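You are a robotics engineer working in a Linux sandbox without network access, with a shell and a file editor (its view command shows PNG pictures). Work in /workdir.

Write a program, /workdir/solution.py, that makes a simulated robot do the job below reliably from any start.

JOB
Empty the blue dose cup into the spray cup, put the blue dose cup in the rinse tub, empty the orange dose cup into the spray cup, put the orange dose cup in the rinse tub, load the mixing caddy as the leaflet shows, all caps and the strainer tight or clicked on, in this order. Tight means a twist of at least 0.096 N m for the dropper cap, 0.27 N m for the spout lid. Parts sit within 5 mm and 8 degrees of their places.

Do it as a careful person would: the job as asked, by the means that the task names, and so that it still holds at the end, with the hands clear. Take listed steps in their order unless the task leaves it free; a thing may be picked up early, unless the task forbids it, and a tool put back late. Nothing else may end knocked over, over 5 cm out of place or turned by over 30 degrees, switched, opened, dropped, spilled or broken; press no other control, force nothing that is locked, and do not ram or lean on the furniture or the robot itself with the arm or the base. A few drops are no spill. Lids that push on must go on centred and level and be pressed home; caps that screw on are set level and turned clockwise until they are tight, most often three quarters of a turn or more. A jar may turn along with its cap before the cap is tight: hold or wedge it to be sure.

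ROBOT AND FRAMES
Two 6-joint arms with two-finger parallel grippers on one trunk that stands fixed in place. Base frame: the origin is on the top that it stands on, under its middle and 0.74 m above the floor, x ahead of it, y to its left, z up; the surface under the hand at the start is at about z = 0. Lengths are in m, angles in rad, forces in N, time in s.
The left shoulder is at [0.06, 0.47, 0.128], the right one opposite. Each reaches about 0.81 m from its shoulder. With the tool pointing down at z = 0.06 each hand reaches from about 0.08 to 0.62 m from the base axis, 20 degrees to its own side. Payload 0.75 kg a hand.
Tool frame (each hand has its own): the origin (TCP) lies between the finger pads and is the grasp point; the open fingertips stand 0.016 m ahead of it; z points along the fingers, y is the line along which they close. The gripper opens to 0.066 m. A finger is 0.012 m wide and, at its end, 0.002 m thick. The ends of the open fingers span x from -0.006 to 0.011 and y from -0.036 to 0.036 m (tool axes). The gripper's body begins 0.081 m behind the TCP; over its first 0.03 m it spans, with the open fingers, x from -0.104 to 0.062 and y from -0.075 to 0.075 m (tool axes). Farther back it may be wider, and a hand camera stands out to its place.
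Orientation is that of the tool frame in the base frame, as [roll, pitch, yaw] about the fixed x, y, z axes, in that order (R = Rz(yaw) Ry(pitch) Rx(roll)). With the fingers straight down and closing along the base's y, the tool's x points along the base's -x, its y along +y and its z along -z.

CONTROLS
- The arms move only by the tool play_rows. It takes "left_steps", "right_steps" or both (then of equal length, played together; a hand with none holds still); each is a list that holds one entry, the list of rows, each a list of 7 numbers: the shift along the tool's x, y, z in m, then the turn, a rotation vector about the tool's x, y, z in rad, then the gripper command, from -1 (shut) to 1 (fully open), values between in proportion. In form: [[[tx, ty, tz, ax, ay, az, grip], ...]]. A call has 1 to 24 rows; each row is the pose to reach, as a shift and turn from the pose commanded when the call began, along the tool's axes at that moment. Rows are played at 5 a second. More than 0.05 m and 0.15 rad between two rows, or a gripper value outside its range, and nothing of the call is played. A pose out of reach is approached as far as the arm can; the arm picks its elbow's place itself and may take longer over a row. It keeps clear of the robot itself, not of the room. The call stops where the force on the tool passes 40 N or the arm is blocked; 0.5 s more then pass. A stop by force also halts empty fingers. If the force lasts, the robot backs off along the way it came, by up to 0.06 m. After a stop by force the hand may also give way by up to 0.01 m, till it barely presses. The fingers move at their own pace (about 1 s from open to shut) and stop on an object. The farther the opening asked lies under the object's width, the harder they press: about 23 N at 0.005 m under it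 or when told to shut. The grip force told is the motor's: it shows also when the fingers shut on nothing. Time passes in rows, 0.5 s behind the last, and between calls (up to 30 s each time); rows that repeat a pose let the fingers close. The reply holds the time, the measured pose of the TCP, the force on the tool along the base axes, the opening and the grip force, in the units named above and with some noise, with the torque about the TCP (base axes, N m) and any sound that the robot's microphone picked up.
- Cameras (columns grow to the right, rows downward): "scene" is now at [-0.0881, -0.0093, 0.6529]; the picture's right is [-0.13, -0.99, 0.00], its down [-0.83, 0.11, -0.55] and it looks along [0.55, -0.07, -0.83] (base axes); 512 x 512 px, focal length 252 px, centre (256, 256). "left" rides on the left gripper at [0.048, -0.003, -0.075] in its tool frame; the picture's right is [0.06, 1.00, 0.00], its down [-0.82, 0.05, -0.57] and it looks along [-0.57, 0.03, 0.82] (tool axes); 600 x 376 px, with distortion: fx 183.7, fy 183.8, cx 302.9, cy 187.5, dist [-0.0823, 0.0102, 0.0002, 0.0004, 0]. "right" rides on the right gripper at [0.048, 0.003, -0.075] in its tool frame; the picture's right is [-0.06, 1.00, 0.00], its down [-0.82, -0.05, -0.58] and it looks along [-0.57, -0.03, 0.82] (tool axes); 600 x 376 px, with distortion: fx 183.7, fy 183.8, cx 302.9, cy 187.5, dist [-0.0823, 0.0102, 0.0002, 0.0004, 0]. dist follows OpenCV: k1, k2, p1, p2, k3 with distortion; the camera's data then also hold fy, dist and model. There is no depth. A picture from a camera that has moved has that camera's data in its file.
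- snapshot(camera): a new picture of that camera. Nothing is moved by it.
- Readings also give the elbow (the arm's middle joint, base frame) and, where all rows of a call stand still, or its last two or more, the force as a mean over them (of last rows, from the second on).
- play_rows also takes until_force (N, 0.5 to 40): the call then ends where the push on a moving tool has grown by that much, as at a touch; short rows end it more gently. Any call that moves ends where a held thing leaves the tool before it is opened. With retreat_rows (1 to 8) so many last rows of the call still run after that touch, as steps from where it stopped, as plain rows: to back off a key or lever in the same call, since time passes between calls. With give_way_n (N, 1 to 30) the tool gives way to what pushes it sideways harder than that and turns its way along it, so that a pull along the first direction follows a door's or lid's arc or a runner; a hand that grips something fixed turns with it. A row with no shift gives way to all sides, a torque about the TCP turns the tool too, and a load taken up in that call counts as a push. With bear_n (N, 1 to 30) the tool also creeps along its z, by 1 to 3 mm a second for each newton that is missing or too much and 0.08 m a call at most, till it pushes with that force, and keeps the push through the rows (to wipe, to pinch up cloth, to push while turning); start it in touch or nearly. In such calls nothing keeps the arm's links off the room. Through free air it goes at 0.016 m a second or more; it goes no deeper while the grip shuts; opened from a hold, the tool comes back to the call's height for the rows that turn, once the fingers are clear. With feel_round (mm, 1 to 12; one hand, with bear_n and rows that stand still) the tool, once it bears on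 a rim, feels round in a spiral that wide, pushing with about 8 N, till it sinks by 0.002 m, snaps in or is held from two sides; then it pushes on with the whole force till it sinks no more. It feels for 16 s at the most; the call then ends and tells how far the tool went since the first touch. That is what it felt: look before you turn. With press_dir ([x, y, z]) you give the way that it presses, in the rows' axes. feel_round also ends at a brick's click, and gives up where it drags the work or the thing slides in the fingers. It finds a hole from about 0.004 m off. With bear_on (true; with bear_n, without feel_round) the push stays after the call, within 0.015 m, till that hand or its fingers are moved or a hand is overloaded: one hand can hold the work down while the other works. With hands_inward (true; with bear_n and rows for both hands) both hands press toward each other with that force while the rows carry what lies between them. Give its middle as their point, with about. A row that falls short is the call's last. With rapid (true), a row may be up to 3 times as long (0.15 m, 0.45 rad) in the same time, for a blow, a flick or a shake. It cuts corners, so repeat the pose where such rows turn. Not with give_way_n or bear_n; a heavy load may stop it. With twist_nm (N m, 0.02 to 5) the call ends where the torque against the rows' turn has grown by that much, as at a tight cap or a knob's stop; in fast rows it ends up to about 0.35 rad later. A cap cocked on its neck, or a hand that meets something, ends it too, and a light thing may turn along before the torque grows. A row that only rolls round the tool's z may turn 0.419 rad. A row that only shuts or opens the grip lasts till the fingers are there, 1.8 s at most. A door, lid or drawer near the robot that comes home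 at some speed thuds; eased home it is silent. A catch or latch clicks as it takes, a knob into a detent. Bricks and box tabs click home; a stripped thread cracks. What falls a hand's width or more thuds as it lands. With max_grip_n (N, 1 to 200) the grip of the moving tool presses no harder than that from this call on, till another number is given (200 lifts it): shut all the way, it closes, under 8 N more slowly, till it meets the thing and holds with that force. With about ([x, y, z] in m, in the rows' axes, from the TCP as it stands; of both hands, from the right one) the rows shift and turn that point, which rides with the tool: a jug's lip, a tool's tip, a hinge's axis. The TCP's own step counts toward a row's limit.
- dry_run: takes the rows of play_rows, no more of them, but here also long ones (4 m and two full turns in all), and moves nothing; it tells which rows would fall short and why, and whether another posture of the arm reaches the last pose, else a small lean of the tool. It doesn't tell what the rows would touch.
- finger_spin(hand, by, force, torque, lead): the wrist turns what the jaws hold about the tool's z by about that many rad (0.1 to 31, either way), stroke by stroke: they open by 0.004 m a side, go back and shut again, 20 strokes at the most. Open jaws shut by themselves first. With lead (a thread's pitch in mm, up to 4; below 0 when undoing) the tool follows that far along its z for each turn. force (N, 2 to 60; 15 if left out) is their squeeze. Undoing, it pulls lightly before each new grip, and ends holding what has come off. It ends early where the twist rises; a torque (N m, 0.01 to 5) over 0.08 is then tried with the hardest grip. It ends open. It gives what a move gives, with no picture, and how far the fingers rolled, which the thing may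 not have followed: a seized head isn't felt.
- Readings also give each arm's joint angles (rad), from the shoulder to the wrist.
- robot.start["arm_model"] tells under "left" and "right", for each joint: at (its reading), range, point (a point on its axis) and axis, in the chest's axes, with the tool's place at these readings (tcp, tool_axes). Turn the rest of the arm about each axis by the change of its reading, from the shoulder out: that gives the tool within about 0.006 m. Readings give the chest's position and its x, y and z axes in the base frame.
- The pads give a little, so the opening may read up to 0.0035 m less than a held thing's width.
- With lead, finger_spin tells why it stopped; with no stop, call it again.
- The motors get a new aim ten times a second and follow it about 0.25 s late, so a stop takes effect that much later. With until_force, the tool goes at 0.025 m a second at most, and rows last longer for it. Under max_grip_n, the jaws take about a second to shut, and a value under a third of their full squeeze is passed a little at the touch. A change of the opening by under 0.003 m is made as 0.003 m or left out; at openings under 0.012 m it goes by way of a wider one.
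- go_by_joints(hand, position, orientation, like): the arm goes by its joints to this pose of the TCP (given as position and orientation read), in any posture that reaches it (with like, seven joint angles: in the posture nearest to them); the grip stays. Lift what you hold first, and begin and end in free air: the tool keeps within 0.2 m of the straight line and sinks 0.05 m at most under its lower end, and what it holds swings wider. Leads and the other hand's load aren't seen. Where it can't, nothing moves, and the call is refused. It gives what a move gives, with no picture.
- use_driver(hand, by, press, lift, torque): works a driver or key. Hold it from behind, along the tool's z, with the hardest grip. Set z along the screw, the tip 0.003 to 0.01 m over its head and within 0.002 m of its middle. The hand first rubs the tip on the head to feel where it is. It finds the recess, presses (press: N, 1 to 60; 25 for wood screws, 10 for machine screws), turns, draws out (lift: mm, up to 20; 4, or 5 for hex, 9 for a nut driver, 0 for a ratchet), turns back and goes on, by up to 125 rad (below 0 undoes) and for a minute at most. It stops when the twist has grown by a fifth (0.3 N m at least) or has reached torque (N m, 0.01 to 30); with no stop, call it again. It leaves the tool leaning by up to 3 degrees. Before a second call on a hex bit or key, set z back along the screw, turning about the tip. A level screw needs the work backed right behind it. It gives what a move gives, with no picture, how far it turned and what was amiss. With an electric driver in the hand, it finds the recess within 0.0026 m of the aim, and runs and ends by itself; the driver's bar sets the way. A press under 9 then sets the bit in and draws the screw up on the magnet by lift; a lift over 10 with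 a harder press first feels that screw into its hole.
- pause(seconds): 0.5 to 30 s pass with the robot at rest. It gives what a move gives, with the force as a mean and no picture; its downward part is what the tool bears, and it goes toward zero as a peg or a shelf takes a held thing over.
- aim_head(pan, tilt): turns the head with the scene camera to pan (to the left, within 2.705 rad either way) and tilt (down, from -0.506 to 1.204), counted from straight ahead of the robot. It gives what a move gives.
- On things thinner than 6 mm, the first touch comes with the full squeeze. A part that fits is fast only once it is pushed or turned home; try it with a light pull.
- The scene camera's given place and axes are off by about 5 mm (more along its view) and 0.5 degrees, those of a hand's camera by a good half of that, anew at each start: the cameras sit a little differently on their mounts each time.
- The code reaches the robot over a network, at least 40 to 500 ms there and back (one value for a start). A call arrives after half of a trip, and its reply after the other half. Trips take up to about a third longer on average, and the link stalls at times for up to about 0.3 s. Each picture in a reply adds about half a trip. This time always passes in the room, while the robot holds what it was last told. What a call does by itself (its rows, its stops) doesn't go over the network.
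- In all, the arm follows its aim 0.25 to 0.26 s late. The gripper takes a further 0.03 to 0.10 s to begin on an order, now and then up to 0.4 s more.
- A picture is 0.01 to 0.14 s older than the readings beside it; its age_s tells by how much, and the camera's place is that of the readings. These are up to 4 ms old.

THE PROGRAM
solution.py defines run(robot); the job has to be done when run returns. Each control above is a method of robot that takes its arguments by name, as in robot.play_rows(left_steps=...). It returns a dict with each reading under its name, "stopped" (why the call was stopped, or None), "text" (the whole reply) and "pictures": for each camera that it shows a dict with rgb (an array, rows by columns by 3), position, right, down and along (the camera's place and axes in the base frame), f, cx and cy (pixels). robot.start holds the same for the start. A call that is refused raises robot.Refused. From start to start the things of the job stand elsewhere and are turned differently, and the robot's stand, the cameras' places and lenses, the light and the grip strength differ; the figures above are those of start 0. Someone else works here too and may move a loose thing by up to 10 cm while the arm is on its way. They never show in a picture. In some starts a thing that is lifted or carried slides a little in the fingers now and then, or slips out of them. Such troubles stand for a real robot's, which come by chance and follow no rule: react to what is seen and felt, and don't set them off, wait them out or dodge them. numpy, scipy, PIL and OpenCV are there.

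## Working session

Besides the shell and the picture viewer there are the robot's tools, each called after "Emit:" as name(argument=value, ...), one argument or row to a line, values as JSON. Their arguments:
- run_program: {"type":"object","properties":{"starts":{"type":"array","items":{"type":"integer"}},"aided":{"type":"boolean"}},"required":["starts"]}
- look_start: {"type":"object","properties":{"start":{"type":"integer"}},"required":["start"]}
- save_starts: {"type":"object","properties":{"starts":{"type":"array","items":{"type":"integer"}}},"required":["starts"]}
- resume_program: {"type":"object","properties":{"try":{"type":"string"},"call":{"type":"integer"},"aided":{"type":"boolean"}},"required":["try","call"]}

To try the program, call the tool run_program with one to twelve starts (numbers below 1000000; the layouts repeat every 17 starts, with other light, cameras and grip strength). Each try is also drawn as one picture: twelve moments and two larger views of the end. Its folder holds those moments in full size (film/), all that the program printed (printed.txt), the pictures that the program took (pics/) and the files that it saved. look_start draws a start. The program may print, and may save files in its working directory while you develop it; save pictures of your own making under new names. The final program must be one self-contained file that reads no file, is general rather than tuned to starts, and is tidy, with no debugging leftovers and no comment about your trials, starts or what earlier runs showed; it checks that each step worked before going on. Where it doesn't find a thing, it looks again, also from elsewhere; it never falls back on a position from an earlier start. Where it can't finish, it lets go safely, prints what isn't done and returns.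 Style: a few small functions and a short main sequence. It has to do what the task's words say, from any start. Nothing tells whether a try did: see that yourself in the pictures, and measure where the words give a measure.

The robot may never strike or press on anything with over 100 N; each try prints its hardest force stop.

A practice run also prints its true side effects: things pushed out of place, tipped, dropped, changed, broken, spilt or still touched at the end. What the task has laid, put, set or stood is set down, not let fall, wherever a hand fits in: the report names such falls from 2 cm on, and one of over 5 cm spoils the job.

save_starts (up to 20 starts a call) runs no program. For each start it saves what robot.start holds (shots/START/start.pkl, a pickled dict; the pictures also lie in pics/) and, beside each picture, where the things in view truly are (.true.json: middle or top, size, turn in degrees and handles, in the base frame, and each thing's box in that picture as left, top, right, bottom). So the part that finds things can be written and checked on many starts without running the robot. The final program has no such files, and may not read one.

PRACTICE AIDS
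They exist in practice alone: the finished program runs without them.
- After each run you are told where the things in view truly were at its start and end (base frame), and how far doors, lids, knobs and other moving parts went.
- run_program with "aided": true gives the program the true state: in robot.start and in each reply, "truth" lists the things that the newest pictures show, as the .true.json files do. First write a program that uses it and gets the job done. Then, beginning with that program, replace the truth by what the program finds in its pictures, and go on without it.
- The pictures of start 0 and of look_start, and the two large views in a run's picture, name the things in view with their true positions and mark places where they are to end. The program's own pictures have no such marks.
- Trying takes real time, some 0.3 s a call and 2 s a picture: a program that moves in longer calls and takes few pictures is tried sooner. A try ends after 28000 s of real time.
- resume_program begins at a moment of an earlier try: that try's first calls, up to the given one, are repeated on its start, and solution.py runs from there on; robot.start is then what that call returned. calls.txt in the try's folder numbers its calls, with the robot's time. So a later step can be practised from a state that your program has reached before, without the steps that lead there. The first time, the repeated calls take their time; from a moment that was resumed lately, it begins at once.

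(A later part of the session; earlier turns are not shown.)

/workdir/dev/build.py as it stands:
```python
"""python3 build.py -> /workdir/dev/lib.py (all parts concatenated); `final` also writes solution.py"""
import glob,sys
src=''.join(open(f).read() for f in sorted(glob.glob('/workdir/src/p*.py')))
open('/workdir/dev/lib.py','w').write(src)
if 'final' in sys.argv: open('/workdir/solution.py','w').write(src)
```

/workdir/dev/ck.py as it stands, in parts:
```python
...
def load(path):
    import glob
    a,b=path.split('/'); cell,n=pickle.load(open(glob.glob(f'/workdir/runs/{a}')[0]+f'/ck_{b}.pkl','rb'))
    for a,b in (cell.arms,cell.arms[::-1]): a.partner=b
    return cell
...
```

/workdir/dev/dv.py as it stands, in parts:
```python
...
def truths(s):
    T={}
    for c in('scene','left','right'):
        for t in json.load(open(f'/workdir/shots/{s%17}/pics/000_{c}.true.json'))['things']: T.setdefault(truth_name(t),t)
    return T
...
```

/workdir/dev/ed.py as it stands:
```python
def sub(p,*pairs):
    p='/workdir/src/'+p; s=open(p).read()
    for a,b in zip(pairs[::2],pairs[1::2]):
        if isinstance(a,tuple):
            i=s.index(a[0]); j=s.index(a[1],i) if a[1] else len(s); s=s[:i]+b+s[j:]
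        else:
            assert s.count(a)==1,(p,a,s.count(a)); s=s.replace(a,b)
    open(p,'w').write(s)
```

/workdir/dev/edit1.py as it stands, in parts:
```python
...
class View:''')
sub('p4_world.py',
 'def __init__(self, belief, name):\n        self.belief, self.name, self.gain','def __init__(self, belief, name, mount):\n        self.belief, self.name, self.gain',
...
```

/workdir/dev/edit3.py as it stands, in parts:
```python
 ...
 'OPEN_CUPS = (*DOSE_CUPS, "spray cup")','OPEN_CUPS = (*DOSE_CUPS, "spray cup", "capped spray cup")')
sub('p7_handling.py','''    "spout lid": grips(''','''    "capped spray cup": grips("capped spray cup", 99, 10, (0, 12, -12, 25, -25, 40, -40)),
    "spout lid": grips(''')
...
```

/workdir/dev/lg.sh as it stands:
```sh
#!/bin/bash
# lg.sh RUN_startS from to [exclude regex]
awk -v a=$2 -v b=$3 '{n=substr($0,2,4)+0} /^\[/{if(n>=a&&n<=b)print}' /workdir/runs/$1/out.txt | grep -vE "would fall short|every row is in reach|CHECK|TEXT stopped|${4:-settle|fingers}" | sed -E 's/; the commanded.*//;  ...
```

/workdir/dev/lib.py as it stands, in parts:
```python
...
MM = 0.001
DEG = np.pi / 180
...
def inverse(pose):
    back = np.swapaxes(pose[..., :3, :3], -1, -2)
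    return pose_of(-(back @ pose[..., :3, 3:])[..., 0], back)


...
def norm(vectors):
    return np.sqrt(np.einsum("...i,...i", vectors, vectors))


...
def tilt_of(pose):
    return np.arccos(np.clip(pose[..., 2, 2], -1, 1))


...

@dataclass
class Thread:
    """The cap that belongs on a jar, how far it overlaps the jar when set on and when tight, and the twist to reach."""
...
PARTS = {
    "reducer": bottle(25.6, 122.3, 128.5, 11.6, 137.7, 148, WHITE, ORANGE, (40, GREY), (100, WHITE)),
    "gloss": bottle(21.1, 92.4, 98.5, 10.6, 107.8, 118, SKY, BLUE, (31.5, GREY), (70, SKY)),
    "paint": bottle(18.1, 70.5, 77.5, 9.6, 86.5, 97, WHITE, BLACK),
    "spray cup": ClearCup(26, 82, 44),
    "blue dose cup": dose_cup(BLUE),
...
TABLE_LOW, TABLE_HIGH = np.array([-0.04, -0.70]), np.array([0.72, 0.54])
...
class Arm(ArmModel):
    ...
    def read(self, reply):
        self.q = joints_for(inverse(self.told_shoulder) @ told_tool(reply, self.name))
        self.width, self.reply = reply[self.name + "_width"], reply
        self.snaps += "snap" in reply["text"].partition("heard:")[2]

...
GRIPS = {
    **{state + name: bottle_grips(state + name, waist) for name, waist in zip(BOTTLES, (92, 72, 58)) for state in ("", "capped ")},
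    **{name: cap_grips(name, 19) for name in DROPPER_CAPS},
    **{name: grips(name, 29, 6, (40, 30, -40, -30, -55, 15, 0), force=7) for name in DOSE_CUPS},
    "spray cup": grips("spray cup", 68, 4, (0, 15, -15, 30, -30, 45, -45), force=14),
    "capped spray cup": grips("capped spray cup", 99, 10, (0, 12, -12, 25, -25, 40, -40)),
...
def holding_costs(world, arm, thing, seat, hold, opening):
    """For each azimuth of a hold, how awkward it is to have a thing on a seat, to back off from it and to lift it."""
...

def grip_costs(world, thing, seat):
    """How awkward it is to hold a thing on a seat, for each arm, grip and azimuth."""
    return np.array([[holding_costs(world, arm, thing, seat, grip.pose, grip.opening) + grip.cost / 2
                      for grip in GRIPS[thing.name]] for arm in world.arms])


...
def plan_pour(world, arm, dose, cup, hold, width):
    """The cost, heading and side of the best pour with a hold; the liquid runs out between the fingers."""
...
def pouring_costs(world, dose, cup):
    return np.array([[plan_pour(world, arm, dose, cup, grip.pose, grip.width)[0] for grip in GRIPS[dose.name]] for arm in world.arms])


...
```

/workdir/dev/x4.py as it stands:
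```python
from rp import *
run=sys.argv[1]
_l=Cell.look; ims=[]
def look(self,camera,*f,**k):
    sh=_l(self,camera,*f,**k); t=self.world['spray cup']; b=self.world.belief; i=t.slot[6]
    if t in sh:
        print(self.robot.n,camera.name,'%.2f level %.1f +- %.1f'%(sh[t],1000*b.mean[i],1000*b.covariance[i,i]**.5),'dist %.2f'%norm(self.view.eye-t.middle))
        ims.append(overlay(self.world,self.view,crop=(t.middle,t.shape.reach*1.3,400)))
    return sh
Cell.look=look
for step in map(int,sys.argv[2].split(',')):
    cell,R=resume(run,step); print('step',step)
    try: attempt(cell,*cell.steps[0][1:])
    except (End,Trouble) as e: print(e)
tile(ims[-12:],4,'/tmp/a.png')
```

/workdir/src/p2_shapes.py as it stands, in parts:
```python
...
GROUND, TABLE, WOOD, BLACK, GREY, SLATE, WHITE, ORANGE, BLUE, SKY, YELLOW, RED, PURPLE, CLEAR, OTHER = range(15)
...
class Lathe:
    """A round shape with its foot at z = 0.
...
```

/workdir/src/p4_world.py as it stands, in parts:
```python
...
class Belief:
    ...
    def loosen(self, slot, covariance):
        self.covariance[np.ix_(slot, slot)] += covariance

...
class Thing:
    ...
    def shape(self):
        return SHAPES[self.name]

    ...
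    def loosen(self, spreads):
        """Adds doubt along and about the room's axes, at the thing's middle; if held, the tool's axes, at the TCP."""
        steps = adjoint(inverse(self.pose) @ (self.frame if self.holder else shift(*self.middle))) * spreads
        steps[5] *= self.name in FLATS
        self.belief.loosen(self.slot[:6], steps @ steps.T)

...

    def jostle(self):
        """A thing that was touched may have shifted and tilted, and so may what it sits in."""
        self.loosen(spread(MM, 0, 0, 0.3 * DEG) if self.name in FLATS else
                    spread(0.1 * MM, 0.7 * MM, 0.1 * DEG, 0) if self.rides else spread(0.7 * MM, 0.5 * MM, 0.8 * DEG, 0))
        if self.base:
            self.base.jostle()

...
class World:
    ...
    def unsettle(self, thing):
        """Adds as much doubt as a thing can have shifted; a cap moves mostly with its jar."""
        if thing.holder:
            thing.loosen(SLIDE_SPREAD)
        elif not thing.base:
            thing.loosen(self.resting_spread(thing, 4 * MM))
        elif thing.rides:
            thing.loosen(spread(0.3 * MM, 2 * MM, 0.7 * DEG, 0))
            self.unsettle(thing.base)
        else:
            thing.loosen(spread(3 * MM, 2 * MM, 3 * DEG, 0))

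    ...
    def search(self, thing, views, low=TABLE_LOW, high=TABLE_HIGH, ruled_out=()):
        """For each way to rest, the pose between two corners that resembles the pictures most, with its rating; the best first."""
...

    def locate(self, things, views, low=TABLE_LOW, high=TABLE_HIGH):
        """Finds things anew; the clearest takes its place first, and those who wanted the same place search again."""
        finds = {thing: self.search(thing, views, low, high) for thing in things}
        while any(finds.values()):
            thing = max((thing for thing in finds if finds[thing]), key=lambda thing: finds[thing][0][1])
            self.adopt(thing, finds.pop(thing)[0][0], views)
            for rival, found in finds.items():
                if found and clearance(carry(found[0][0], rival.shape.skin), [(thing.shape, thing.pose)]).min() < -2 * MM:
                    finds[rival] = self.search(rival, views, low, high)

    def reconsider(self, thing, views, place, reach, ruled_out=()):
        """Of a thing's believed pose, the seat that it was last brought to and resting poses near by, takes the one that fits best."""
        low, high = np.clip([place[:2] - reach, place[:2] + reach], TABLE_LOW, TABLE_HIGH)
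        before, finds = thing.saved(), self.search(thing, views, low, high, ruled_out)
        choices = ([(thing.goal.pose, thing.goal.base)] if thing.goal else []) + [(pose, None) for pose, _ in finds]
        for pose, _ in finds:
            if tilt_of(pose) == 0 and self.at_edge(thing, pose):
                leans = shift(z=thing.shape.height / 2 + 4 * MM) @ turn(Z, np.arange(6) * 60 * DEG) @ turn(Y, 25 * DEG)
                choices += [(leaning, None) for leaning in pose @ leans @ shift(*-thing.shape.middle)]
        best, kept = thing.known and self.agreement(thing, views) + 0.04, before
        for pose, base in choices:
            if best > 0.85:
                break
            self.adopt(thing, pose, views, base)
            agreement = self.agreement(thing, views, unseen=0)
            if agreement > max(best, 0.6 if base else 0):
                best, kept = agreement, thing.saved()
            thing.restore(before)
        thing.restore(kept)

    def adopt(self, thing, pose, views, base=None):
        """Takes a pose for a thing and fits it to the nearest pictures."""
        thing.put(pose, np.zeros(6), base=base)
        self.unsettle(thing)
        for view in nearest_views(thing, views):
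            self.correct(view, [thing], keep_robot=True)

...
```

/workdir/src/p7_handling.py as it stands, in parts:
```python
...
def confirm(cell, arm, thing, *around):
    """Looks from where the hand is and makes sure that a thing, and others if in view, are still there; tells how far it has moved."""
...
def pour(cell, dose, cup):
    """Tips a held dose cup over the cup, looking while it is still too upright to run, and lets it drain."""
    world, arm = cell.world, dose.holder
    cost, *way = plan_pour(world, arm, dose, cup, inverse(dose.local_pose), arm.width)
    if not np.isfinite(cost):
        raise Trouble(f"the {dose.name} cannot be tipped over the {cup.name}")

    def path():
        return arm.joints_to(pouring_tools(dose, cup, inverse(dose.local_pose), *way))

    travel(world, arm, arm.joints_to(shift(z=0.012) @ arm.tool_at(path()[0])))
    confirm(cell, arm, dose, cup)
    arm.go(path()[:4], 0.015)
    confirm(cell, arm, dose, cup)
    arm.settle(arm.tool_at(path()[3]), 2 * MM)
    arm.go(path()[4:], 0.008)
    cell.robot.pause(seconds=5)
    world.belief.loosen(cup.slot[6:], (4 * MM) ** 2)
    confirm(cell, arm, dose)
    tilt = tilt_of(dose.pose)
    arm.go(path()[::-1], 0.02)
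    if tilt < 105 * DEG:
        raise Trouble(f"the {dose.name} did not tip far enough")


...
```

```bash
cd /workdir/dev; export OMP_NUM_THREADS=1; cat ../src/p2_shapes.py | sed -n 1,110p; python3 - <<'EOF'
from rp import *
for s in range(17):
    T=truths(s); print(s,{n:t.get('tilt') for n,t in T.items() if t.get('tilt',0)>1}, T.get('spray cup',{}).get('centre'))
EOF
```

```text
# ---------------------------------------------------------------- shapes

GROUND, TABLE, WOOD, BLACK, GREY, SLATE, WHITE, ORANGE, BLUE, SKY, YELLOW, RED, PURPLE, CLEAR, OTHER = range(15)
EDGE = np.dtype([("point", float, 3), ("tangent", float, 3), ("outward", float, 3),
                 ("inner", int), ("outer", int), ("liquid", bool)])


def edges(point, tangent, outward, inner, outer):
    """Points of an outline with the colours on both sides."""
    found = np.zeros(len(point), EDGE)
    for field, value in zip(EDGE.names, (point, tangent, outward, inner, outer)):
        found[field] = value
    return found


def circle(count):
    angle = np.arange(count) * 2 * np.pi / count
    return np.stack([np.cos(angle), np.sin(angle), 0 * angle], -1)


class Lathe:
    """A round shape with its foot at z = 0.

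    The profile runs up the outside as (radius, height, rounding, colour from here on), in mm.
    """

    CELL, BORDER = 0.25 * MM, 0.05

    def __init__(self, *profile):
        corners = np.array([row[:2] for row in profile], float) * MM
        rings = [(*corners[0], profile[0][3], False)]
        for i, (_, _, rounding, colour) in enumerate(profile[1:-1], 1):
            before, after = unit(corners[i] - corners[i - 1]), unit(corners[i + 1] - corners[i])
            marked = colour != rings[-1][2] or (before @ after < 0.7 and rounding < 2)
            if rounding:
                start, end = corners[i] - rounding * MM * before, corners[i] + rounding * MM * after
                middle = 0.2 * (start + end) + 0.6 * corners[i]
                rings += [(*start, rings[-1][2], False), (*middle, colour, marked), (*end, colour, False)]
            else:
                rings.append((*corners[i], colour, marked))
        rings.append((*corners[-1], OTHER, False))
        self.r, self.z, self.colours, self.marked = map(np.array, zip(*rings))
        self.radius, self.height = self.r.max(), self.z.max()
        self.middle, self.reach = UP * self.height / 2, np.hypot(self.radius, self.height / 2)
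        storeys = np.linspace(0, self.height, int(self.height / 0.012) + 2)[1:-1]
        r, z = np.r_[self.r, np.interp(storeys, self.z, self.r)], np.r_[self.z, storeys]
        self.skin = (r[:, None, None] * circle(12) + z[:, None, None] * UP).reshape(-1, 3)
        tilts = np.arange(70, 110) * DEG
        heights = (np.outer(np.sin(tilts), self.r) - np.outer(np.cos(tilts), self.z - self.height / 2)).max(-1)
        self.lying_tilt, self.lying_height = tilts[heights.argmin()], heights.min()
        self.field, self.opaque = self.distance_map(), self

    def distance_map(self):
        cells = np.stack([self.r, self.z + self.BORDER], -1) / self.CELL
        size = (np.array([self.height + 2 * self.BORDER, self.radius + self.BORDER]) / self.CELL).astype(int)
        solid = cv2.fillPoly(np.zeros(size, np.uint8), [cells.round().astype(np.int32)], 1)
        return self.CELL * (cv2.distanceTransform(1 - solid, cv2.DIST_L2, 5) - cv2.distanceTransform(solid, cv2.DIST_L2, 5))

    def distance(self, points):
        rows = np.clip((points[..., 2] + self.BORDER) / self.CELL + 0.5, 0, self.field.shape[0] - 1)
        columns = np.minimum(norm(points[..., :2]) / self.CELL + 0.5, self.field.shape[1] - 1)
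        return self.field[rows.astype(int), columns.astype(int)]

    def outline(self, eye):
        """Rims, creases and side lines as an eye sees them, the hidden ones included."""
        step = unit(np.stack([np.diff(self.r), np.diff(self.z)], -1))
        radial = circle(48)
        points = self.r[:, None, None] * radial + self.z[:, None, None] * UP
        runs = step[:, :1, None] * radial + step[:, 1:, None] * UP
        normals = step[:, 1:, None] * radial - step[:, :1, None] * UP
        facing = (normals * (eye - points[:-1])).sum(-1) > 0
        convex = step[:-1, 0] * step[1:, 1] - step[:-1, 1] * step[1:, 0] > -1e-6
        below, above = facing[:-1], facing[1:]
        i, k = np.nonzero(((below != above) & convex[:, None]) | (below & above & self.marked[1:-1, None]))
        from_below = below[i, k]
        rims = edges(points[i + 1, k], np.cross(UP, radial[k]), np.where(from_below[:, None], runs[i, k], -runs[i + 1, k]),
                     self.colours[i + ~from_below], np.where(from_below & above[i, k], self.colours[i + 1], OTHER))
        return np.concatenate([rims, self.side_lines(eye, step)])

    def facing(self, poses, eye):
        """The same poses, spun so that their x points toward the eye."""
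        return along(poses[:, :3, 3], poses[:, :3, 2], eye - poses[:, :3, 3])

    def side_lines(self, eye, step):
        way = np.r_[0, np.cumsum(np.hypot(np.diff(self.r), np.diff(self.z)))]
        spots = np.arange(MM, way[-1], min(self.radius / 8, 3 * MM))
        band = np.searchsorted(way, spots) - 1
        r, z, (dr, dz) = np.interp(spots, way, self.r), np.interp(spots, way, self.z), step[band].T
        cosine = (r + dr * (eye[2] - z) / np.maximum(dz, 1e-6)) / (norm(eye[:2]) + 1e-9)
        seen = np.tile(np.nonzero((dz > 0.3) & (np.abs(cosine) < 0.97))[0], 2)
        angle = np.arctan2(eye[1], eye[0]) + np.arccos(cosine[seen]) * np.repeat([1, -1], len(seen) // 2)
        radial = np.stack([np.cos(angle), np.sin(angle), 0 * angle], -1)
        r, z, dr, dz = (value[seen, None] for value in (r, z, dr, dz))
        return edges(r * radial + z * UP, dr * radial + dz * UP, dz * radial - dr * UP, self.colours[band[seen]], OTHER)


class ClearCup(Lathe):
    """A cup of which mostly the white paint in it shows."""

    def __init__(self, radius, height, level):
        super().__init__((0, 0, 0, CLEAR), (radius, 0, 1, CLEAR), (radius, height, 0, CLEAR), (0, height, 0, CLEAR))
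        self.opaque = Lathe((0, 0, 0, WHITE), (radius - 0.3, 0, 2, WHITE), (radius - 0.3, level, 0, WHITE), (0, level, 0, WHITE))

    def outline(self, eye):
        paint, wall = self.opaque.outline(eye), super().outline(eye)
        depth = self.opaque.height - paint["point"][:, 2]
        paint["liquid"] = depth < 1e-6
        return np.concatenate([paint[paint["liquid"] | (depth > 0.006)], wall[wall["point"][:, 2] > self.opaque.height + 0.015]])
0 {'spray cup': 11, 'spout lid': 11, 'strainer': 82} [0.48, 0.043, 0.045]
1 {'paint': 90, 'orange cap': 29, 'strainer': 82} [0.31, 0.237, 0.049]
2 {'strainer': 82} [0.468, 0.14, 0.041]
3 {'spray cup': 19, 'strainer': 82} [0.407, 0.3, 0.047]
4 {'black cap': 90, 'strainer': 79, 'dust cap': 89} [0.458, -0.158, 0.041]
5 {'strainer': 82, 'dust cap': 89} [0.196, 0.014, 0.041]
6 {'reducer': 90, 'paint': 90, 'spout lid': 8, 'strainer': 82} [0.252, 0.128, 0.049]
7 {'strainer': 82} [0.287, 0.316, 0.049]
8 {'spout lid': 16, 'strainer': 82} [0.155, -0.042, 0.041]
9 {'black cap': 27, 'strainer': 82} [0.306, 0.196, 0.049]
10 {'strainer': 82, 'dust cap': 19} [0.243, 0.152, 0.049]
11 {'orange cap': 28, 'strainer': 82} [0.535, 0.338, 0.041]
12 {'reducer': 90, 'strainer': 82} [0.26, 0.204, 0.049]
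13 {'reducer': 90, 'strainer': 82} [0.164, 0.168, 0.041]
14 {'strainer': 82} [0.283, 0.134, 0.049]
15 {'strainer': 82} [0.426, 0.199, 0.049]
16 {'spray cup': 12, 'strainer': 82} [0.484, 0.129, 0.045]
```

```bash
cd /workdir/dev; export OMP_NUM_THREADS=1; sed -n '110,190p' ../src/p2_shapes.py; cat ../src/p1_geometry.py
```

```text
        return np.concatenate([paint[paint["liquid"] | (depth > 0.006)], wall[wall["point"][:, 2] > self.opaque.height + 0.015]])


class Capped(Lathe):
    """A jar with a cap that reaches down to a height."""

    def __init__(self, jar, cap, foot):
        rings = [ring for ring in zip(jar.r, jar.z, jar.colours) if ring[1] < foot] + [(jar.r[-2], foot, cap.colours[0])]
        rings += list(zip(cap.r, foot + cap.z, cap.colours))[1:]
        super().__init__(*((r / MM, z / MM, 0, colour) for r, z, colour in rings))
        self.jar, self.cap, self.foot = jar, cap, foot

    def outline(self, eye):
        jar, cap = self.jar.outline(eye), self.cap.outline(eye - UP * self.foot)
        cap["point"] += UP * self.foot
        return np.concatenate([jar[jar["point"][:, Z] < self.foot], cap])


class Block:
    """A shape between two level rectangles, each given as (z, x from, x to, y from, y to) in mm."""

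    def __init__(self, low, high, top=BLACK, side=BLACK, holes=(), spacing=22):
        self.corners = MM * np.array([[(x0, y0, z), (x1, y0, z), (x1, y1, z), (x0, y1, z)] for z, x0, x1, y0, y1 in (low, high)])
        points = self.corners.reshape(-1, 3)
        self.planes = np.unique(ConvexHull(points).equations.round(6) + 0.0, axis=0)
        self.middle, self.height = points.mean(0), high[0] * MM
        self.reach = norm(points - self.middle).max()
        self.top, self.side, self.holes, self.colours = top, side, holes, np.array([top])
        self.skin = self.surface_points(np.multiply(spacing, MM))
        self.opaque = self

    def surface_points(self, spacing):
        size = np.ptp(self.corners.reshape(-1, 3), axis=0)
        shares = grid(*(np.linspace(0, 1, int(count) + 2) for count in size / spacing))
        shares = shares[(shares % 1 == 0).any(-1)]
        low, high = ((1 - shares) * level[0] + shares * level[2] for level in self.corners)
        return low + shares[:, 2:] * (high - low)

    def distance(self, points):
        distance = (self.planes[:, :3] @ points.reshape(-1, 3).T + self.planes[:, 3:]).max(0).reshape(points.shape[:-1])
        for x, y, radius, floor in self.holes:
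            distance = np.maximum(distance, np.minimum(radius - norm(points[..., :2] - (x, y)), points[..., 2] - floor))
        return distance

    def facing(self, poses, eye):
        return poses

    def outline(self, eye):
        found = []
        for i in range(4):
            (low_from, high_from), (low_to, high_to) = self.corners[:, i], self.corners[:, (i + 1) % 4]
            tangent = unit(low_to - low_from)
            slope = unit(np.cross(np.cross(tangent, high_from - low_from), tangent))
            facing = np.cross(tangent, slope) @ (eye - low_from) > 0
            lines = [(high_from, high_to, np.cross(tangent, UP), self.top, self.side if facing else OTHER)]
            for start, end, outward, inner, outer in lines + [(low_from, low_to, -slope, self.side, OTHER)] * bool(facing):
                points = np.linspace(start, end, int(norm(end - start) / (6 * MM)) + 2)[1:-1]
                found.append(edges(points, tangent, outward, inner, outer))
        for x, y, radius, _ in self.holes:
            radial = circle(32)
            found.append(edges((x, y, self.height) + radius * radial, np.cross(UP, radial), -radial, self.top, self.side))
        return np.concatenate(found)


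class Tub(Block):
    """An open box."""

    def __init__(self, length, width, height, wall, colour):
        super().__init__(*levels(length, width, 0, height), colour, colour)
        self.hollow = Block(*levels(length - 2 * wall, width - 2 * wall, wall, 3 * height))

    def distance(self, points):
        return np.maximum(super().distance(points), -self.hollow.distance(points))


def levels(length, width, *heights):
    return [(z, -length / 2, length / 2, -width / 2, width / 2) for z in heights]
"""Pours both dose cups into the spray cup, rinses them and loads the mixing caddy.

All things are known by their shapes and colours. One Kalman filter holds their poses together with
the errors of the arms and cameras, and each picture corrects it through the outlines that it shows.
Grips, paths and pours are chosen by trying many of them against that model.
"""
from contextlib import contextmanager, nullcontext, suppress
from dataclasses import dataclass
from functools import lru_cache
from itertools import chain, islice, product

import cv2
import numpy as np
from scipy.ndimage import gaussian_filter1d
from scipy.spatial import ConvexHull
from scipy.spatial.transform import Rotation

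MM = 0.001
DEG = np.pi / 180
X, Y, Z = 0, 1, 2
UP = np.array([0.0, 0.0, 1.0])


class Trouble(Exception):
    """A step did not work."""


# ---------------------------------------------------------------- poses (4 x 4, single or stacked)

def shift(x=0.0, y=0.0, z=0.0):
    place = np.stack(np.broadcast_arrays(x, y, z), -1)
    pose = np.tile(np.eye(4), place.shape[:-1] + (1, 1))
    pose[..., :3, 3] = place
    return pose


def turn(axis, angle):
    pose = np.tile(np.eye(4), np.shape(angle) + (1, 1))
    i, j = (axis + 1) % 3, (axis + 2) % 3
    pose[..., i, i] = pose[..., j, j] = np.cos(angle)
    pose[..., j, i], pose[..., i, j] = np.sin(angle), -np.sin(angle)
    return pose


def pose_of(place, rotation):
    pose = shift(*np.moveaxis(np.asarray(place, float), -1, 0))
    pose[..., :3, :3] = rotation
    return pose


def nudge(step):
    """The pose that a shift and a rotation vector make."""
    step = np.asarray(step, float)
    return pose_of(step[..., :3], Rotation.from_rotvec(step[..., 3:]).as_matrix())


def displaced(pose, step):
    """A pose after a shift and a turn about its own place, both in the base's axes."""
    return pose_of(pose[..., :3, 3] + step[..., :3], nudge(step)[..., :3, :3] @ pose[..., :3, :3])


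def inverse(pose):
    back = np.swapaxes(pose[..., :3, :3], -1, -2)
    return pose_of(-(back @ pose[..., :3, 3:])[..., 0], back)


def gap(start, end):
    """Shift and rotation vector from one pose to another, in the axes of the first."""
    step = inverse(start) @ end
    return np.concatenate([step[..., :3, 3], Rotation.from_matrix(step[..., :3, :3]).as_rotvec()], -1)


def carry(pose, points):
    return points @ np.swapaxes(pose[..., :3, :3], -1, -2) + pose[..., None, :3, 3]


def adjoint(pose):
    """Takes a small step in the axes of this pose to the same step in the axes of its parent."""
    rotation = pose[:3, :3]
    return np.block([[rotation, np.cross(pose[:3, 3], rotation.T).T], [np.zeros((3, 3)), rotation]])


def norm(vectors):
    return np.sqrt(np.einsum("...i,...i", vectors, vectors))


def unit(vectors):
    return vectors / (norm(vectors)[..., None] + 1e-12)


def along(place, axis, toward=(0.6, 0.64, 0.48)):
    """The pose at a place with its z along an axis and its x as near to a direction as can be."""
    axis = np.broadcast_to(unit(np.asarray(axis, float)), np.shape(place))
    side = unit(np.cross(axis, toward))
    return pose_of(place, np.stack([np.cross(side, axis), side, axis], -1))


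def tilt_of(pose):
    return np.arccos(np.clip(pose[..., 2, 2], -1, 1))


def lies(pose):
    return tilt_of(pose) > 45 * DEG


def cheapest(costs):
    """The numbers of the finite costs, the lowest first."""
    return np.argsort(costs)[:np.isfinite(costs).sum()]


def grid(*axes):
    return np.stack(np.meshgrid(*axes, indexing="ij"), -1).reshape(-1, len(axes))


# ---------------------------------------------------------------- the arms' build

SHOULDERS = {"left": (0.06, 0.47, 0.128), "right": (0.06, -0.47, 0.128)}
JOINT_SIGNS = {"left": np.array([-1, 1, 1, -1, 1, -1]), "right": np.ones(6)}
UPPER_ARM, UPPER_BEND = np.hypot(0.06, 0.3), np.arctan2(0.06, 0.3)
FOREARM, HAND = 0.3, 0.1997
JOINTS_LOW = np.array([-2.6, -1.7, 0.55, -2.9, 0.2, -2.95])
JOINTS_HIGH = np.array([2.6, 1.17, 3.0, 2.9, 2.14, 2.95])
OPENING = 0.066


def link_poses(q):
    """Poses of elbow, wrist and tool, seen from the shoulder."""
    q = np.moveaxis(q, -1, 0)
    elbow = turn(Z, q[0]) @ turn(Y, q[1]) @ shift(0.06, 0, 0.3) @ turn(Y, q[2])
    wrist = elbow @ shift(z=FOREARM) @ turn(Z, q[3]) @ turn(Y, q[4])
    return elbow, wrist, wrist @ turn(Z, q[5]) @ shift(z=HAND)


def joints_for(tool):
    """Joint angles, with the elbow up, for tool poses seen from the shoulder; a straight arm if too far."""
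    wrist = tool[..., :3, 3] - HAND * tool[..., :3, 2]
    waist = np.arctan2(wrist[..., 1], wrist[..., 0])
    cosine = (norm(wrist) ** 2 - UPPER_ARM ** 2 - FOREARM ** 2) / (2 * UPPER_ARM * FOREARM)
    bend = np.arccos(np.clip(cosine, -1, 1))
    lean = (np.arctan2(norm(wrist[..., :2]), wrist[..., 2])
            - np.arctan2(FOREARM * np.sin(bend), UPPER_ARM + FOREARM * np.cos(bend)))
    rest = turn(Y, -lean - bend) @ turn(Z, -waist) @ tool
    return np.stack([waist, lean - UPPER_BEND, bend + UPPER_BEND, np.arctan2(rest[..., 1, 2], rest[..., 0, 2]),
                     tilt_of(rest), np.arctan2(rest[..., 2, 1], -rest[..., 2, 0])], -1)


def gravity_loads(q):
    """How hard the arm's own weight pulls on each joint, about 1 at the most."""
    upper, fore = q[..., 1] + UPPER_BEND, q[..., 1] + q[..., 2]
    sin_roll, cos_roll, sin_pitch, cos_pitch = np.sin(q[..., 3]), np.cos(q[..., 3]), np.sin(q[..., 4]), np.cos(q[..., 4])
    hand = np.cos(fore) * cos_roll * sin_pitch + np.sin(fore) * cos_pitch
    return np.stack([0 * fore, 0.5 * np.sin(upper) + 0.4 * np.sin(fore) + 0.1 * hand,
                     0.78 * np.sin(fore) + 0.22 * hand, -np.sin(fore) * sin_roll * sin_pitch,
                     np.sin(fore) * cos_roll * cos_pitch + np.cos(fore) * sin_pitch, 0 * fore], -1)
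```

```bash
cd /workdir/dev; export OMP_NUM_THREADS=1; python3 - <<'EOF'
from ed import sub
sub('p2_shapes.py','''        self.opaque = Lathe((0, 0, 0, WHITE), (radius - 0.3, 0, 2, WHITE), (radius - 0.3, level, 0, WHITE), (0, level, 0, WHITE))
''','''        self.opaque = Lathe((0, 0, 0, WHITE), (radius - 0.3, 0, 2, WHITE), (radius - 0.3, level, 0, WHITE), (0, level, 0, WHITE))
        self.lying_tilt, self.lying_height = 16 * DEG, self.height / 2 + 3 * MM
''')
sub('p2_shapes.py','"""A cup of which mostly the white paint in it shows."""','"""A cup of which mostly the white paint in it shows; with paint in it, it does not lie but at most leans on an edge."""')
sub('p4_world.py',('    def locate(self','    def reconsider'),'''    def locate(self, things, views, low=TABLE_LOW, high=TABLE_HIGH):
        """Finds things anew; the large ones take their places first, as a part of them may look like a small one."""
        for thing in sorted(things, key=lambda thing: -thing.shape.height):
            for pose, _ in self.search(thing, views, low, high)[:1]:
                self.adopt(thing, pose, views)

''')
sub('p4_world.py','''    def jostle(self):''','''    def refill(self, rise):
        """Supposes that a liquid in it has risen by about so much."""
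        self.belief.mean[self.slot[6]] += rise
        self.belief.loosen(self.slot[6:], (3 * MM) ** 2)

    def jostle(self):''')
sub('p4_world.py','''moves mostly with its jar."""
''','''moves mostly with its jar."""
        thing.refill(0)
''')
sub('p7_handling.py','''    world.belief.loosen(cup.slot[6:], (4 * MM) ** 2)
    confirm(cell, arm, dose)
''','''    confirm(cell, arm, dose)
    cup.refill(4 * MM)
''')
EOF
python3 build.py; cat > x7.py <<'EOF'
# locate on the saved surveys
from rp import *
for run in sys.argv[1:]:
    cell,views,T=pickle.load(open(f'/tmp/sv/{run}.pkl','rb')); w=cell.world; out=[]; t0=time.time()
    w.locate([w[n] for n in PARTS],views)
    E={n:(w[n].middle-np.array(T[n].get('centre',T[n].get('top')))) for n in PARTS if n in T and w[n].known}
    for n in PARTS:
        if not w[n].known: out.append(n+' MISSING')
        elif n in E and (norm(E[n])>.016 or abs((lambda a:min(a,180-a))(tilt_of(w[n].pose)/DEG)-T[n].get('tilt',0))>8): out.append(f"{n} {(E[n]*1000).round()} tilt {tilt_of(w[n].pose)/DEG:.0f}/{T[n].get('tilt')}")
    print(run,int(run.split('start')[1])%17,round(time.time()-t0),' | '.join(out),flush=True)
EOF
R=$(ls /tmp/sv | sed 's/.pkl//'); (python3 x7.py $(echo "$R" | head -14) > /tmp/o1 2>&1 &
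python3 x7.py $(echo "$R" | tail -n +15) > /tmp/o2 2>&1; wait); cat /tmp/o1 /tmp/o2
```

```text
041_start20 3 16 
041_start21 4 17 strainer [ 7.  2. -2.] tilt 52/79
041_start28 11 15 orange cap [-1.  4.  2.] tilt 103/28
041_start29 12 15 
041_start31 14 16 
041_start35 1 15 orange cap [ 0. -1.  2.] tilt 106/29
042_start22 5 16 
042_start33 16 17 strainer [ 5. -0. -0.] tilt 43/82
042_start34 0 17 
042_start37 3 16 
042_start41 7 17 
042_start42 8 15 
042_start43 9 16 black cap [ 2.  1. -0.] tilt 96/27
042_start44 10 16 
042_start47 13 16 
043_start19 2 16 
043_start27 10 16 
043_start30 13 15 
043_start36 2 16 
043_start38 4 16 strainer [ 7. -7.  1.] tilt 58/79
043_start39 5 17 
043_start40 6 16 
043_start45 11 16 orange cap [-0.  1. -1.] tilt 61/28
043_start46 12 16 
043_start48 14 17 black cap [-158.  225.   31.] tilt 0/0
043_start49 15 16 
043_start50 16 16 strainer [4. 1. 1.] tilt 56/82
```

```bash
cd /workdir/dev; export OMP_NUM_THREADS=1; python3 x4.py 043_start38 13 | tail -30; python3 x4.py 043_start38 0,2 | tail -30
```

```text
step 13
708 right 0.67 level -0.4 +- 0.1 dist 0.17
710 right 0.67 level -0.3 +- 0.1 dist 0.15
714 right 0.69 level 2.2 +- 0.4 dist 0.12
717 right 0.79 level 2.7 +- 0.2 dist 0.12
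diverged at 721: play_rows vs snapshot
step 0
108 right 1.00 level -1.3 +- 0.1 dist 0.22
110 right 0.94 level -1.3 +- 0.1 dist 0.16
113 right 0.96 level -1.3 +- 0.1 dist 0.17
115 right 0.92 level -1.4 +- 0.1 dist 0.15
119 right 0.99 level -1.4 +- 0.1 dist 0.12
122 right 0.95 level -1.4 +- 0.1 dist 0.12
129 right 0.91 level -1.4 +- 0.1 dist 0.16
133 left 0.97 level -1.4 +- 0.1 dist 0.24
135 left 0.99 level -1.5 +- 0.1 dist 0.22
139 left 0.99 level -1.5 +- 0.1 dist 0.21
143 left 0.88 level -1.5 +- 0.1 dist 0.18
145 left 0.92 level -1.5 +- 0.1 dist 0.16
152 left 0.62 level -1.5 +- 0.1 dist 0.09
step 2
180 left 0.99 level -0.1 +- 0.5 dist 0.16
187 left 0.68 level -0.1 +- 0.5 dist 0.09
```

```bash
cd /workdir/dev; export OMP_NUM_THREADS=1; python3 x4.py 043_start38 13 >/dev/null; for r in 043_start36 043_start39 043_start45 043_start46; do echo $r; python3 x4.py $r 0,13 | awk 'NR<3||/step/||NR%5==0' | head -14; done;  python3 x4.py 043_start38 13 >/dev/null
```

```text
043_start36
step 0
137 left 1.00 level -1.7 +- 0.1 dist 0.16
step 13
705 left 0.85 level 6.7 +- 0.1 dist 0.17
729 left 0.94 level 6.6 +- 0.0 dist 0.16
043_start39
step 0
129 left 0.98 level -1.3 +- 0.1 dist 0.16
step 13
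815 left 0.90 level 6.8 +- 0.1 dist 0.16
843 left 0.93 level 6.8 +- 0.0 dist 0.16
043_start45
step 0
109 left 0.89 level -1.6 +- 0.1 dist 0.21
123 left 1.00 level -1.6 +- 0.1 dist 0.16
step 13
693 left 0.85 level 5.8 +- 0.1 dist 0.12
043_start46
step 0
121 left 0.73 level -1.0 +- 0.1 dist 0.34
step 13
821 right 0.83 level 6.7 +- 0.0 dist 0.15
```

View /tmp/a.png

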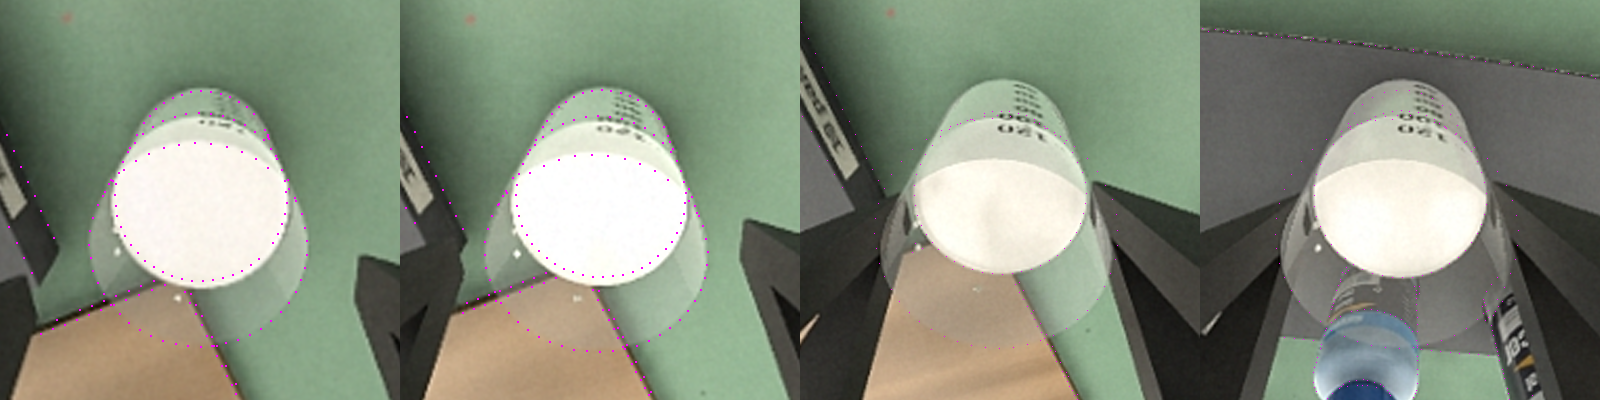

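```bash
cd /workdir/dev; export OMP_NUM_THREADS=1; for s in 40 48 50; do echo == $s; grep -n "cannot bring" ../runs/043_start$s/out.txt | head -1; n=$(grep "cannot bring" ../runs/043_start$s/out.txt | head -1 | sed 's/^\[ *\([0-9]*\).*/\1/'); W=150 ./lg.sh 043_start$s $((n-12)) $((n+45)) 'settle|approach|look (left|right) $|CHECKP' | head -50; done
```

```text
== 40
231:[ 254]   TROUBLE the right arm cannot bring the reducer to its place
[ 243] fingers right (0.0612) -> 0.0612 0.0 moved [-0.1 -0.1 -0.1]
[ 245] look right reduc:93(1.5,0.1)
[ 246] pick reducer hold(right,grip(w51,l70),1)
[ 248] look right reduc:89 blu_dos:43 dus_cap:49
[ 250] look right reduc:86 blu_dos:40 dus_cap:0
[ 252] fingers right (0,200) -> 0.0498 25.8 moved [-0.3 0. -0.1]
[ 254] look right reduc:86(1.2,0.3) blu_dos:37 dus_cap:0
[ 254] set_down reducer seat(caddy,[0.378 0.029 0.008])
[ 254] TROUBLE the right arm cannot bring the reducer to its place
[ 254] recover keep_load=1
[ 256] look right reduc:88
[ 256] find gloss
[ 256] inspect gloss
[ 257] -> 0.8095
[ 257] set_down reducer seat(caddy,[0.378 0.029 0.008])
[ 257] TROUBLE the right arm cannot bring the reducer to its place
[ 257] recover keep_load=2
[ 259] look right reduc:77
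[ 259] set_down reducer seat(caddy,[0.378 0.029 0.008])
[ 259] TROUBLE the right arm cannot bring the reducer to its place
[ 259] recover keep_load=0
[ 259] park reducer
[ 259] stopover reducer 0
[ 259] -> (seat(None,[0.19 0.034 0.026]),..)
[ 261] lower reducer seat(None,[0.19 0.032 0.02 ])
[ 273] -> False
[ 273] let_go reducer
[ 275] fingers right (0.0612) -> 0.0608 0.1 moved [-0.6 -0.3 -0.2]
[ 277] look right rin_tub:42 reduc:91(2.3,1.2) dus_cap:46 strai:0
[ 278] find reducer
[ 278] inspect reducer
[ 280] look right paint:50(13.0,3.9)
[ 282] look right 
[ 282] -> 0.9095
[ 282] INSPECTED reducer 0.91 agree 0.91 rate 0.69 [-3.6 0.7 -0.1]
[ 283] pick reducer hold(right,grip(w51,l50),1)
[ 286] look right cup_boa:46 reduc:91 blu_dos:47 dus_cap:0
[ 289] look right reduc:91 blu_dos:18
[ 292] fingers right (0,200) -> 0.0502 25.7 moved [0.2 0.2 0.3]
[ 294] look right reduc:82 blu_dos:5
[ 294] set_down reducer seat(caddy,[0.378 0.029 0.008])
[ 298] look right caddy:89 reduc:71
== 48
745:[ 965]   TROUBLE the left arm cannot bring the strainer to its place
[ 954] look right cap_spr:92(4.5,0.8)
[ 956] look right 
[ 956] -> 1.233
[ 956] INSPECTED capped spray cup 1.23 agree 0.90 rate 0.24 base [ -2.2 4.4 -12.1]
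[ 957] STEP 16 click the strainer in real 1971
[ 957] pick strainer hold(left,grip(w17,l-80),1)
[ 959] look left strai:91
[ 961] look left strai:84
[ 963] fingers left (0,200) -> 0.0147 32.5 moved [ 0.6 0.6 -0.4]
[ 965] look left strai:74(2.0,1.6)
[ 965] set_down strainer seat(capped spray cup,[ 0.3 -0.103 0.105])
[ 965] TROUBLE the left arm cannot bring the strainer to its place
[ 965] recover keep_load=1
[ 967] look left blu_dos:100(3.8,0.5) strai:79(1.0,2.9)
[ 967] find capped spray cup
[ 967] inspect capped spray cup
[ 969] look right blu_dos:82(1.1,0.2) strai:54
[ 971] look right 
[ 971] -> 1.229
[ 971] INSPECTED capped spray cup 1.23 agree 0.90 rate 0.24 base [ -1.9 4.5 -12.2]
[ 972] set_down strainer seat(capped spray cup,[ 0.3 -0.103 0.105])
[ 972] TROUBLE the left arm cannot bring the strainer to its place
[ 972] recover keep_load=2
[ 974] look left rin_tub:43 ora_dos:96(2.7,1.1) strai:74
[ 974] find capped spray cup
[ 974] inspect capped spray cup
[ 976] look right strai:58
[ 978] look right 
[ 978] -> 1.214
[ 978] INSPECTED capped spray cup 1.21 agree 0.88 rate 0.25 base [ -2. 4.5 -12.2]
[ 979] set_down strainer seat(capped spray cup,[ 0.3 -0.103 0.105])
[ 979] TROUBLE the left arm cannot bring the strainer to its place
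[ 979] recover keep_load=0
[ 979] park strainer
[ 979] stopover strainer 0
[ 979] -> (seat(None,[0.281 0.16 0.014]),..)
[ 981] lower strainer seat(None,[0.283 0.158 0.009])
[ 989] -> False
[ 989] let_go strainer
[ 991] fingers left (0.028) -> 0.0277 0.0 moved [ 0.4 -0.4 -0.1]
[ 993] look left strai:82(1.9,0.3)
[ 995] find strainer
[ 995] inspect strainer
[ 997] look left 
[ 999] look left 
[ 999] -> 0.9639
[ 999] INSPECTED strainer 0.96 agree 0.96 rate 0.91 [-4.4 2. -0.9]
[1000] pick strainer hold(left,grip(w17,l45),1)
[1002] look left cap_glo:45 strai:92
[1004] look left strai:93
== 50
702:[ 882]   TROUBLE the left arm cannot bring the strainer to its place
[ 871] look right 
[ 873] look right 
[ 873] -> 1.192
[ 873] INSPECTED capped spray cup 1.19 agree 0.86 rate 0.19 base [ -1.6 1.2 -12.1]
[ 874] STEP 16 click the strainer in real 1786
[ 874] pick strainer hold(left,grip(w17,l-80),1)
[ 876] look left strai:93(3.7,0.8)
[ 878] look left strai:82
[ 880] fingers left (0,200) -> 0.0148 32.0 moved [ 0.1 -0.2 -0.1]
[ 882] look left rin_tub:48 strai:73(3.3,2.8)
[ 882] set_down strainer seat(capped spray cup,[ 0.29 -0.109 0.105])
[ 882] TROUBLE the left arm cannot bring the strainer to its place
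[ 882] recover keep_load=1
[ 884] look left rin_tub:56(1.1,0.6) strai:84(1.6,4.0)
[ 884] find capped spray cup
[ 884] inspect capped spray cup
[ 886] look right strai:93(0.6,12.8)
[ 888] look right 
[ 888] -> 1.218
[ 888] INSPECTED capped spray cup 1.22 agree 0.89 rate 0.19 base [ -1.6 1.2 -12.1]
[ 889] set_down strainer seat(capped spray cup,[ 0.29 -0.109 0.105])
[ 889] TROUBLE the left arm cannot bring the strainer to its place
[ 889] recover keep_load=2
[ 891] look left strai:83(0.6,13.2)
[ 891] find capped spray cup
[ 891] inspect capped spray cup
[ 893] look right strai:90
[ 895] look right 
[ 895] -> 1.24
[ 895] INSPECTED capped spray cup 1.24 agree 0.91 rate 0.18 base [ -1.6 1.2 -12.1]
[ 896] set_down strainer seat(capped spray cup,[ 0.291 -0.109 0.105])
[ 896] TROUBLE the left arm cannot bring the strainer to its place
[ 896] recover keep_load=0
[ 896] park strainer
[ 896] stopover strainer 0
[ 896] -> (seat(None,[0.259 0.16 0.014]),..)
[ 898] lower strainer seat(None,[0.258 0.162 0.009])
[ 908] -> True
[ 908] let_go strainer
[ 910] fingers left (0.028) -> 0.0277 0.1 moved [-0.2 -0.2 -0.1]
[ 912] look left strai:84(1.5,3.9)
[ 913] find strainer
[ 913] inspect strainer
[ 915] look left strai:87(1.5,1.3)
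[ 917] look left cap_pai:43
[ 917] -> 0.886
[ 917] INSPECTED strainer 0.89 agree 0.89 rate 0.86 [-3.9 -0.5 -0.6]
[ 918] pick strainer hold(left,grip(w17,l55),1)
[ 921] look left strai:82
[ 923] look left strai:95
```

```bash
cd /workdir/dev; export OMP_NUM_THREADS=1; python3 - <<'EOF'
from ed import sub
sub('p7_handling.py',('def grip_costs(','@dataclass\nclass Hold'),'''def gripped_at(thing, arm, grip):
    """The tool's pose on a thing in a grip: as it is if the arm holds it so, else as it should be."""
    return inverse(thing.local_pose) if thing.holder is arm and grip is arm.grip else grip.pose


def grip_costs(world, thing, seat):
    """How awkward it is to hold a thing on a seat, for each arm, grip and azimuth."""
    return np.array([[holding_costs(world, arm, thing, seat, gripped_at(thing, arm, grip), grip.opening) + grip.cost / 2
                      for grip in GRIPS[thing.name]] for arm in world.arms])


''')
sub('p7_handling.py','''    return np.array([[plan_pour(world, arm, dose, cup, grip.pose, grip.width)[0] for grip in GRIPS[dose.name]] for arm in world.arms])
''','''    return np.array([[plan_pour(world, arm, dose, cup, gripped_at(dose, arm, grip), grip.width)[0] for grip in GRIPS[dose.name]]
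                     for arm in world.arms])
''')
EOF
python3 build.py; cat > lint.py <<'EOF'
import ast,re,sys,collections
src=open('/workdir/dev/lib.py').read(); tree=ast.parse(src)
words=collections.Counter()
for n in ast.walk(tree):
    if isinstance(n,ast.Name) and isinstance(n.ctx,ast.Load): words[n.id]+=1
    if isinstance(n,ast.Attribute) and isinstance(n.ctx,ast.Load): words[n.attr]+=1
for n in ast.walk(tree):
    if isinstance(n,(ast.FunctionDef,ast.ClassDef)) and not words[n.name] and not n.name.startswith('__'): print('unused def',n.name)
    if isinstance(n,ast.Name) and isinstance(n.ctx,ast.Store) and not words[n.id] and n.id!='_': print('unused name',n.id,n.lineno)
    if isinstance(n,ast.Attribute) and isinstance(n.ctx,ast.Store) and not words[n.attr]: print('unused attr',n.attr,n.lineno)
    if isinstance(n,ast.alias) and not words[n.asname or n.name]: print('unused import',n.name)
    if isinstance(n,ast.FunctionDef):
        loads={m.id for m in ast.walk(n) if isinstance(m,ast.Name) and isinstance(m.ctx,ast.Load)}
        for a in n.args.args:
            if a.arg not in loads and a.arg!='self': print('unused arg',n.name,a.arg)
        for m in ast.walk(n):
            if isinstance(m,ast.Name) and isinstance(m.ctx,ast.Store) and m.id not in loads and m.id!='_': print('unused local',n.name,m.id)
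        if n.end_lineno-n.lineno>26: print('long',n.name,n.end_lineno-n.lineno)
L=int(sys.argv[1]) if len(sys.argv)>1 else 135
for i,l in enumerate(src.split('\n'),1):
    if len(l)>L: print(i,len(l),l.strip()[:200])
EOF
python3 lint.py
```

```text
unused name JOINT_SIGNS 118
unused arg facing eye
long correct 28
554 144 inner = gaussian_filter1d([colour_table()[shades, outline["inner"][:, None]], colour_table(True)[shades, outline["inner"][:, None]] / 2], 1)
561 136 best = (sureness * np.sqrt(np.minimum(strength, 25)) * np.exp(-(offsets / reach[:, None]) ** 2)).argmax(1).clip(1, len(offsets) - 2)
878 136 draws = leaders + scatter * random.multivariate_normal(0 * leaders[0], covariance, (22, len(leaders)), check_valid="ignore")
1165 138 self.read(self.robot.go_by_joints(hand=self.name, position=tool[:3, 3].tolist(), like=self.reply[self.name + "_joint angles"],
1176 141 rows = np.c_[gap(self.nominal_tool(self.command), self.nominal_tool(batch)), np.full(len(batch), 2 * self.opening / OPENING - 1)]
1225 144 self.learned = np.clip(self.learned + np.array([0.3 * way ** 2, 0.12 * way]) * (q - self.q), [[-0.04], [-0.003]], [[0.04], [0.004]])
1374 140 strays = [thing for thing, share in shares.items() if share < (WELL_FOUND_SHARE if thing in focus or thing.holder else FOUND_SHARE)]
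1561 139 return [Grip(shift(z=length / 2) @ turn(X, side * np.pi / 2) @ shift(-PAD_MIDDLE, 0, -depth * MM), length, length + slack * MM, 200, 2)
1676 138 return np.array([[0 if arm is thing.holder and grip is arm.grip else np.inf for grip in GRIPS[thing.name]] for arm in world.arms])
1718 136 totals = [(first_costs + cost).min() + min((cost + final_costs).min(), 50) + tilt_of(seat.pose) for seat, cost in zip(seats, costs)]
1740 137 if max(shares.get(part, part not in thing.stack()) for part in seen.stack()) < FOUND_SHARE or moved > 0.015 and not thing.holder:
1770 138 thing.put(arm.tool @ nudge(error) @ inverse(hold.poses), np.array([1.5 * MM, 0.5 * MM, 1.5 * MM, 1.5 * DEG, 3 * DEG, 1.5 * DEG]), arm)
1870 137 side = max((side, -side), key=lambda way: clearance(skin + 0.015 * way, walls).mean() + way @ (MIDDLE_OF_REACH - thing.middle) / 100)
1872 139 costs = [posture_cost(arm.joints_to(tools)).max() + tightness_cost(room(world, arm, arm.joints_to(tools), AJAR, without=[thing]).min())
```

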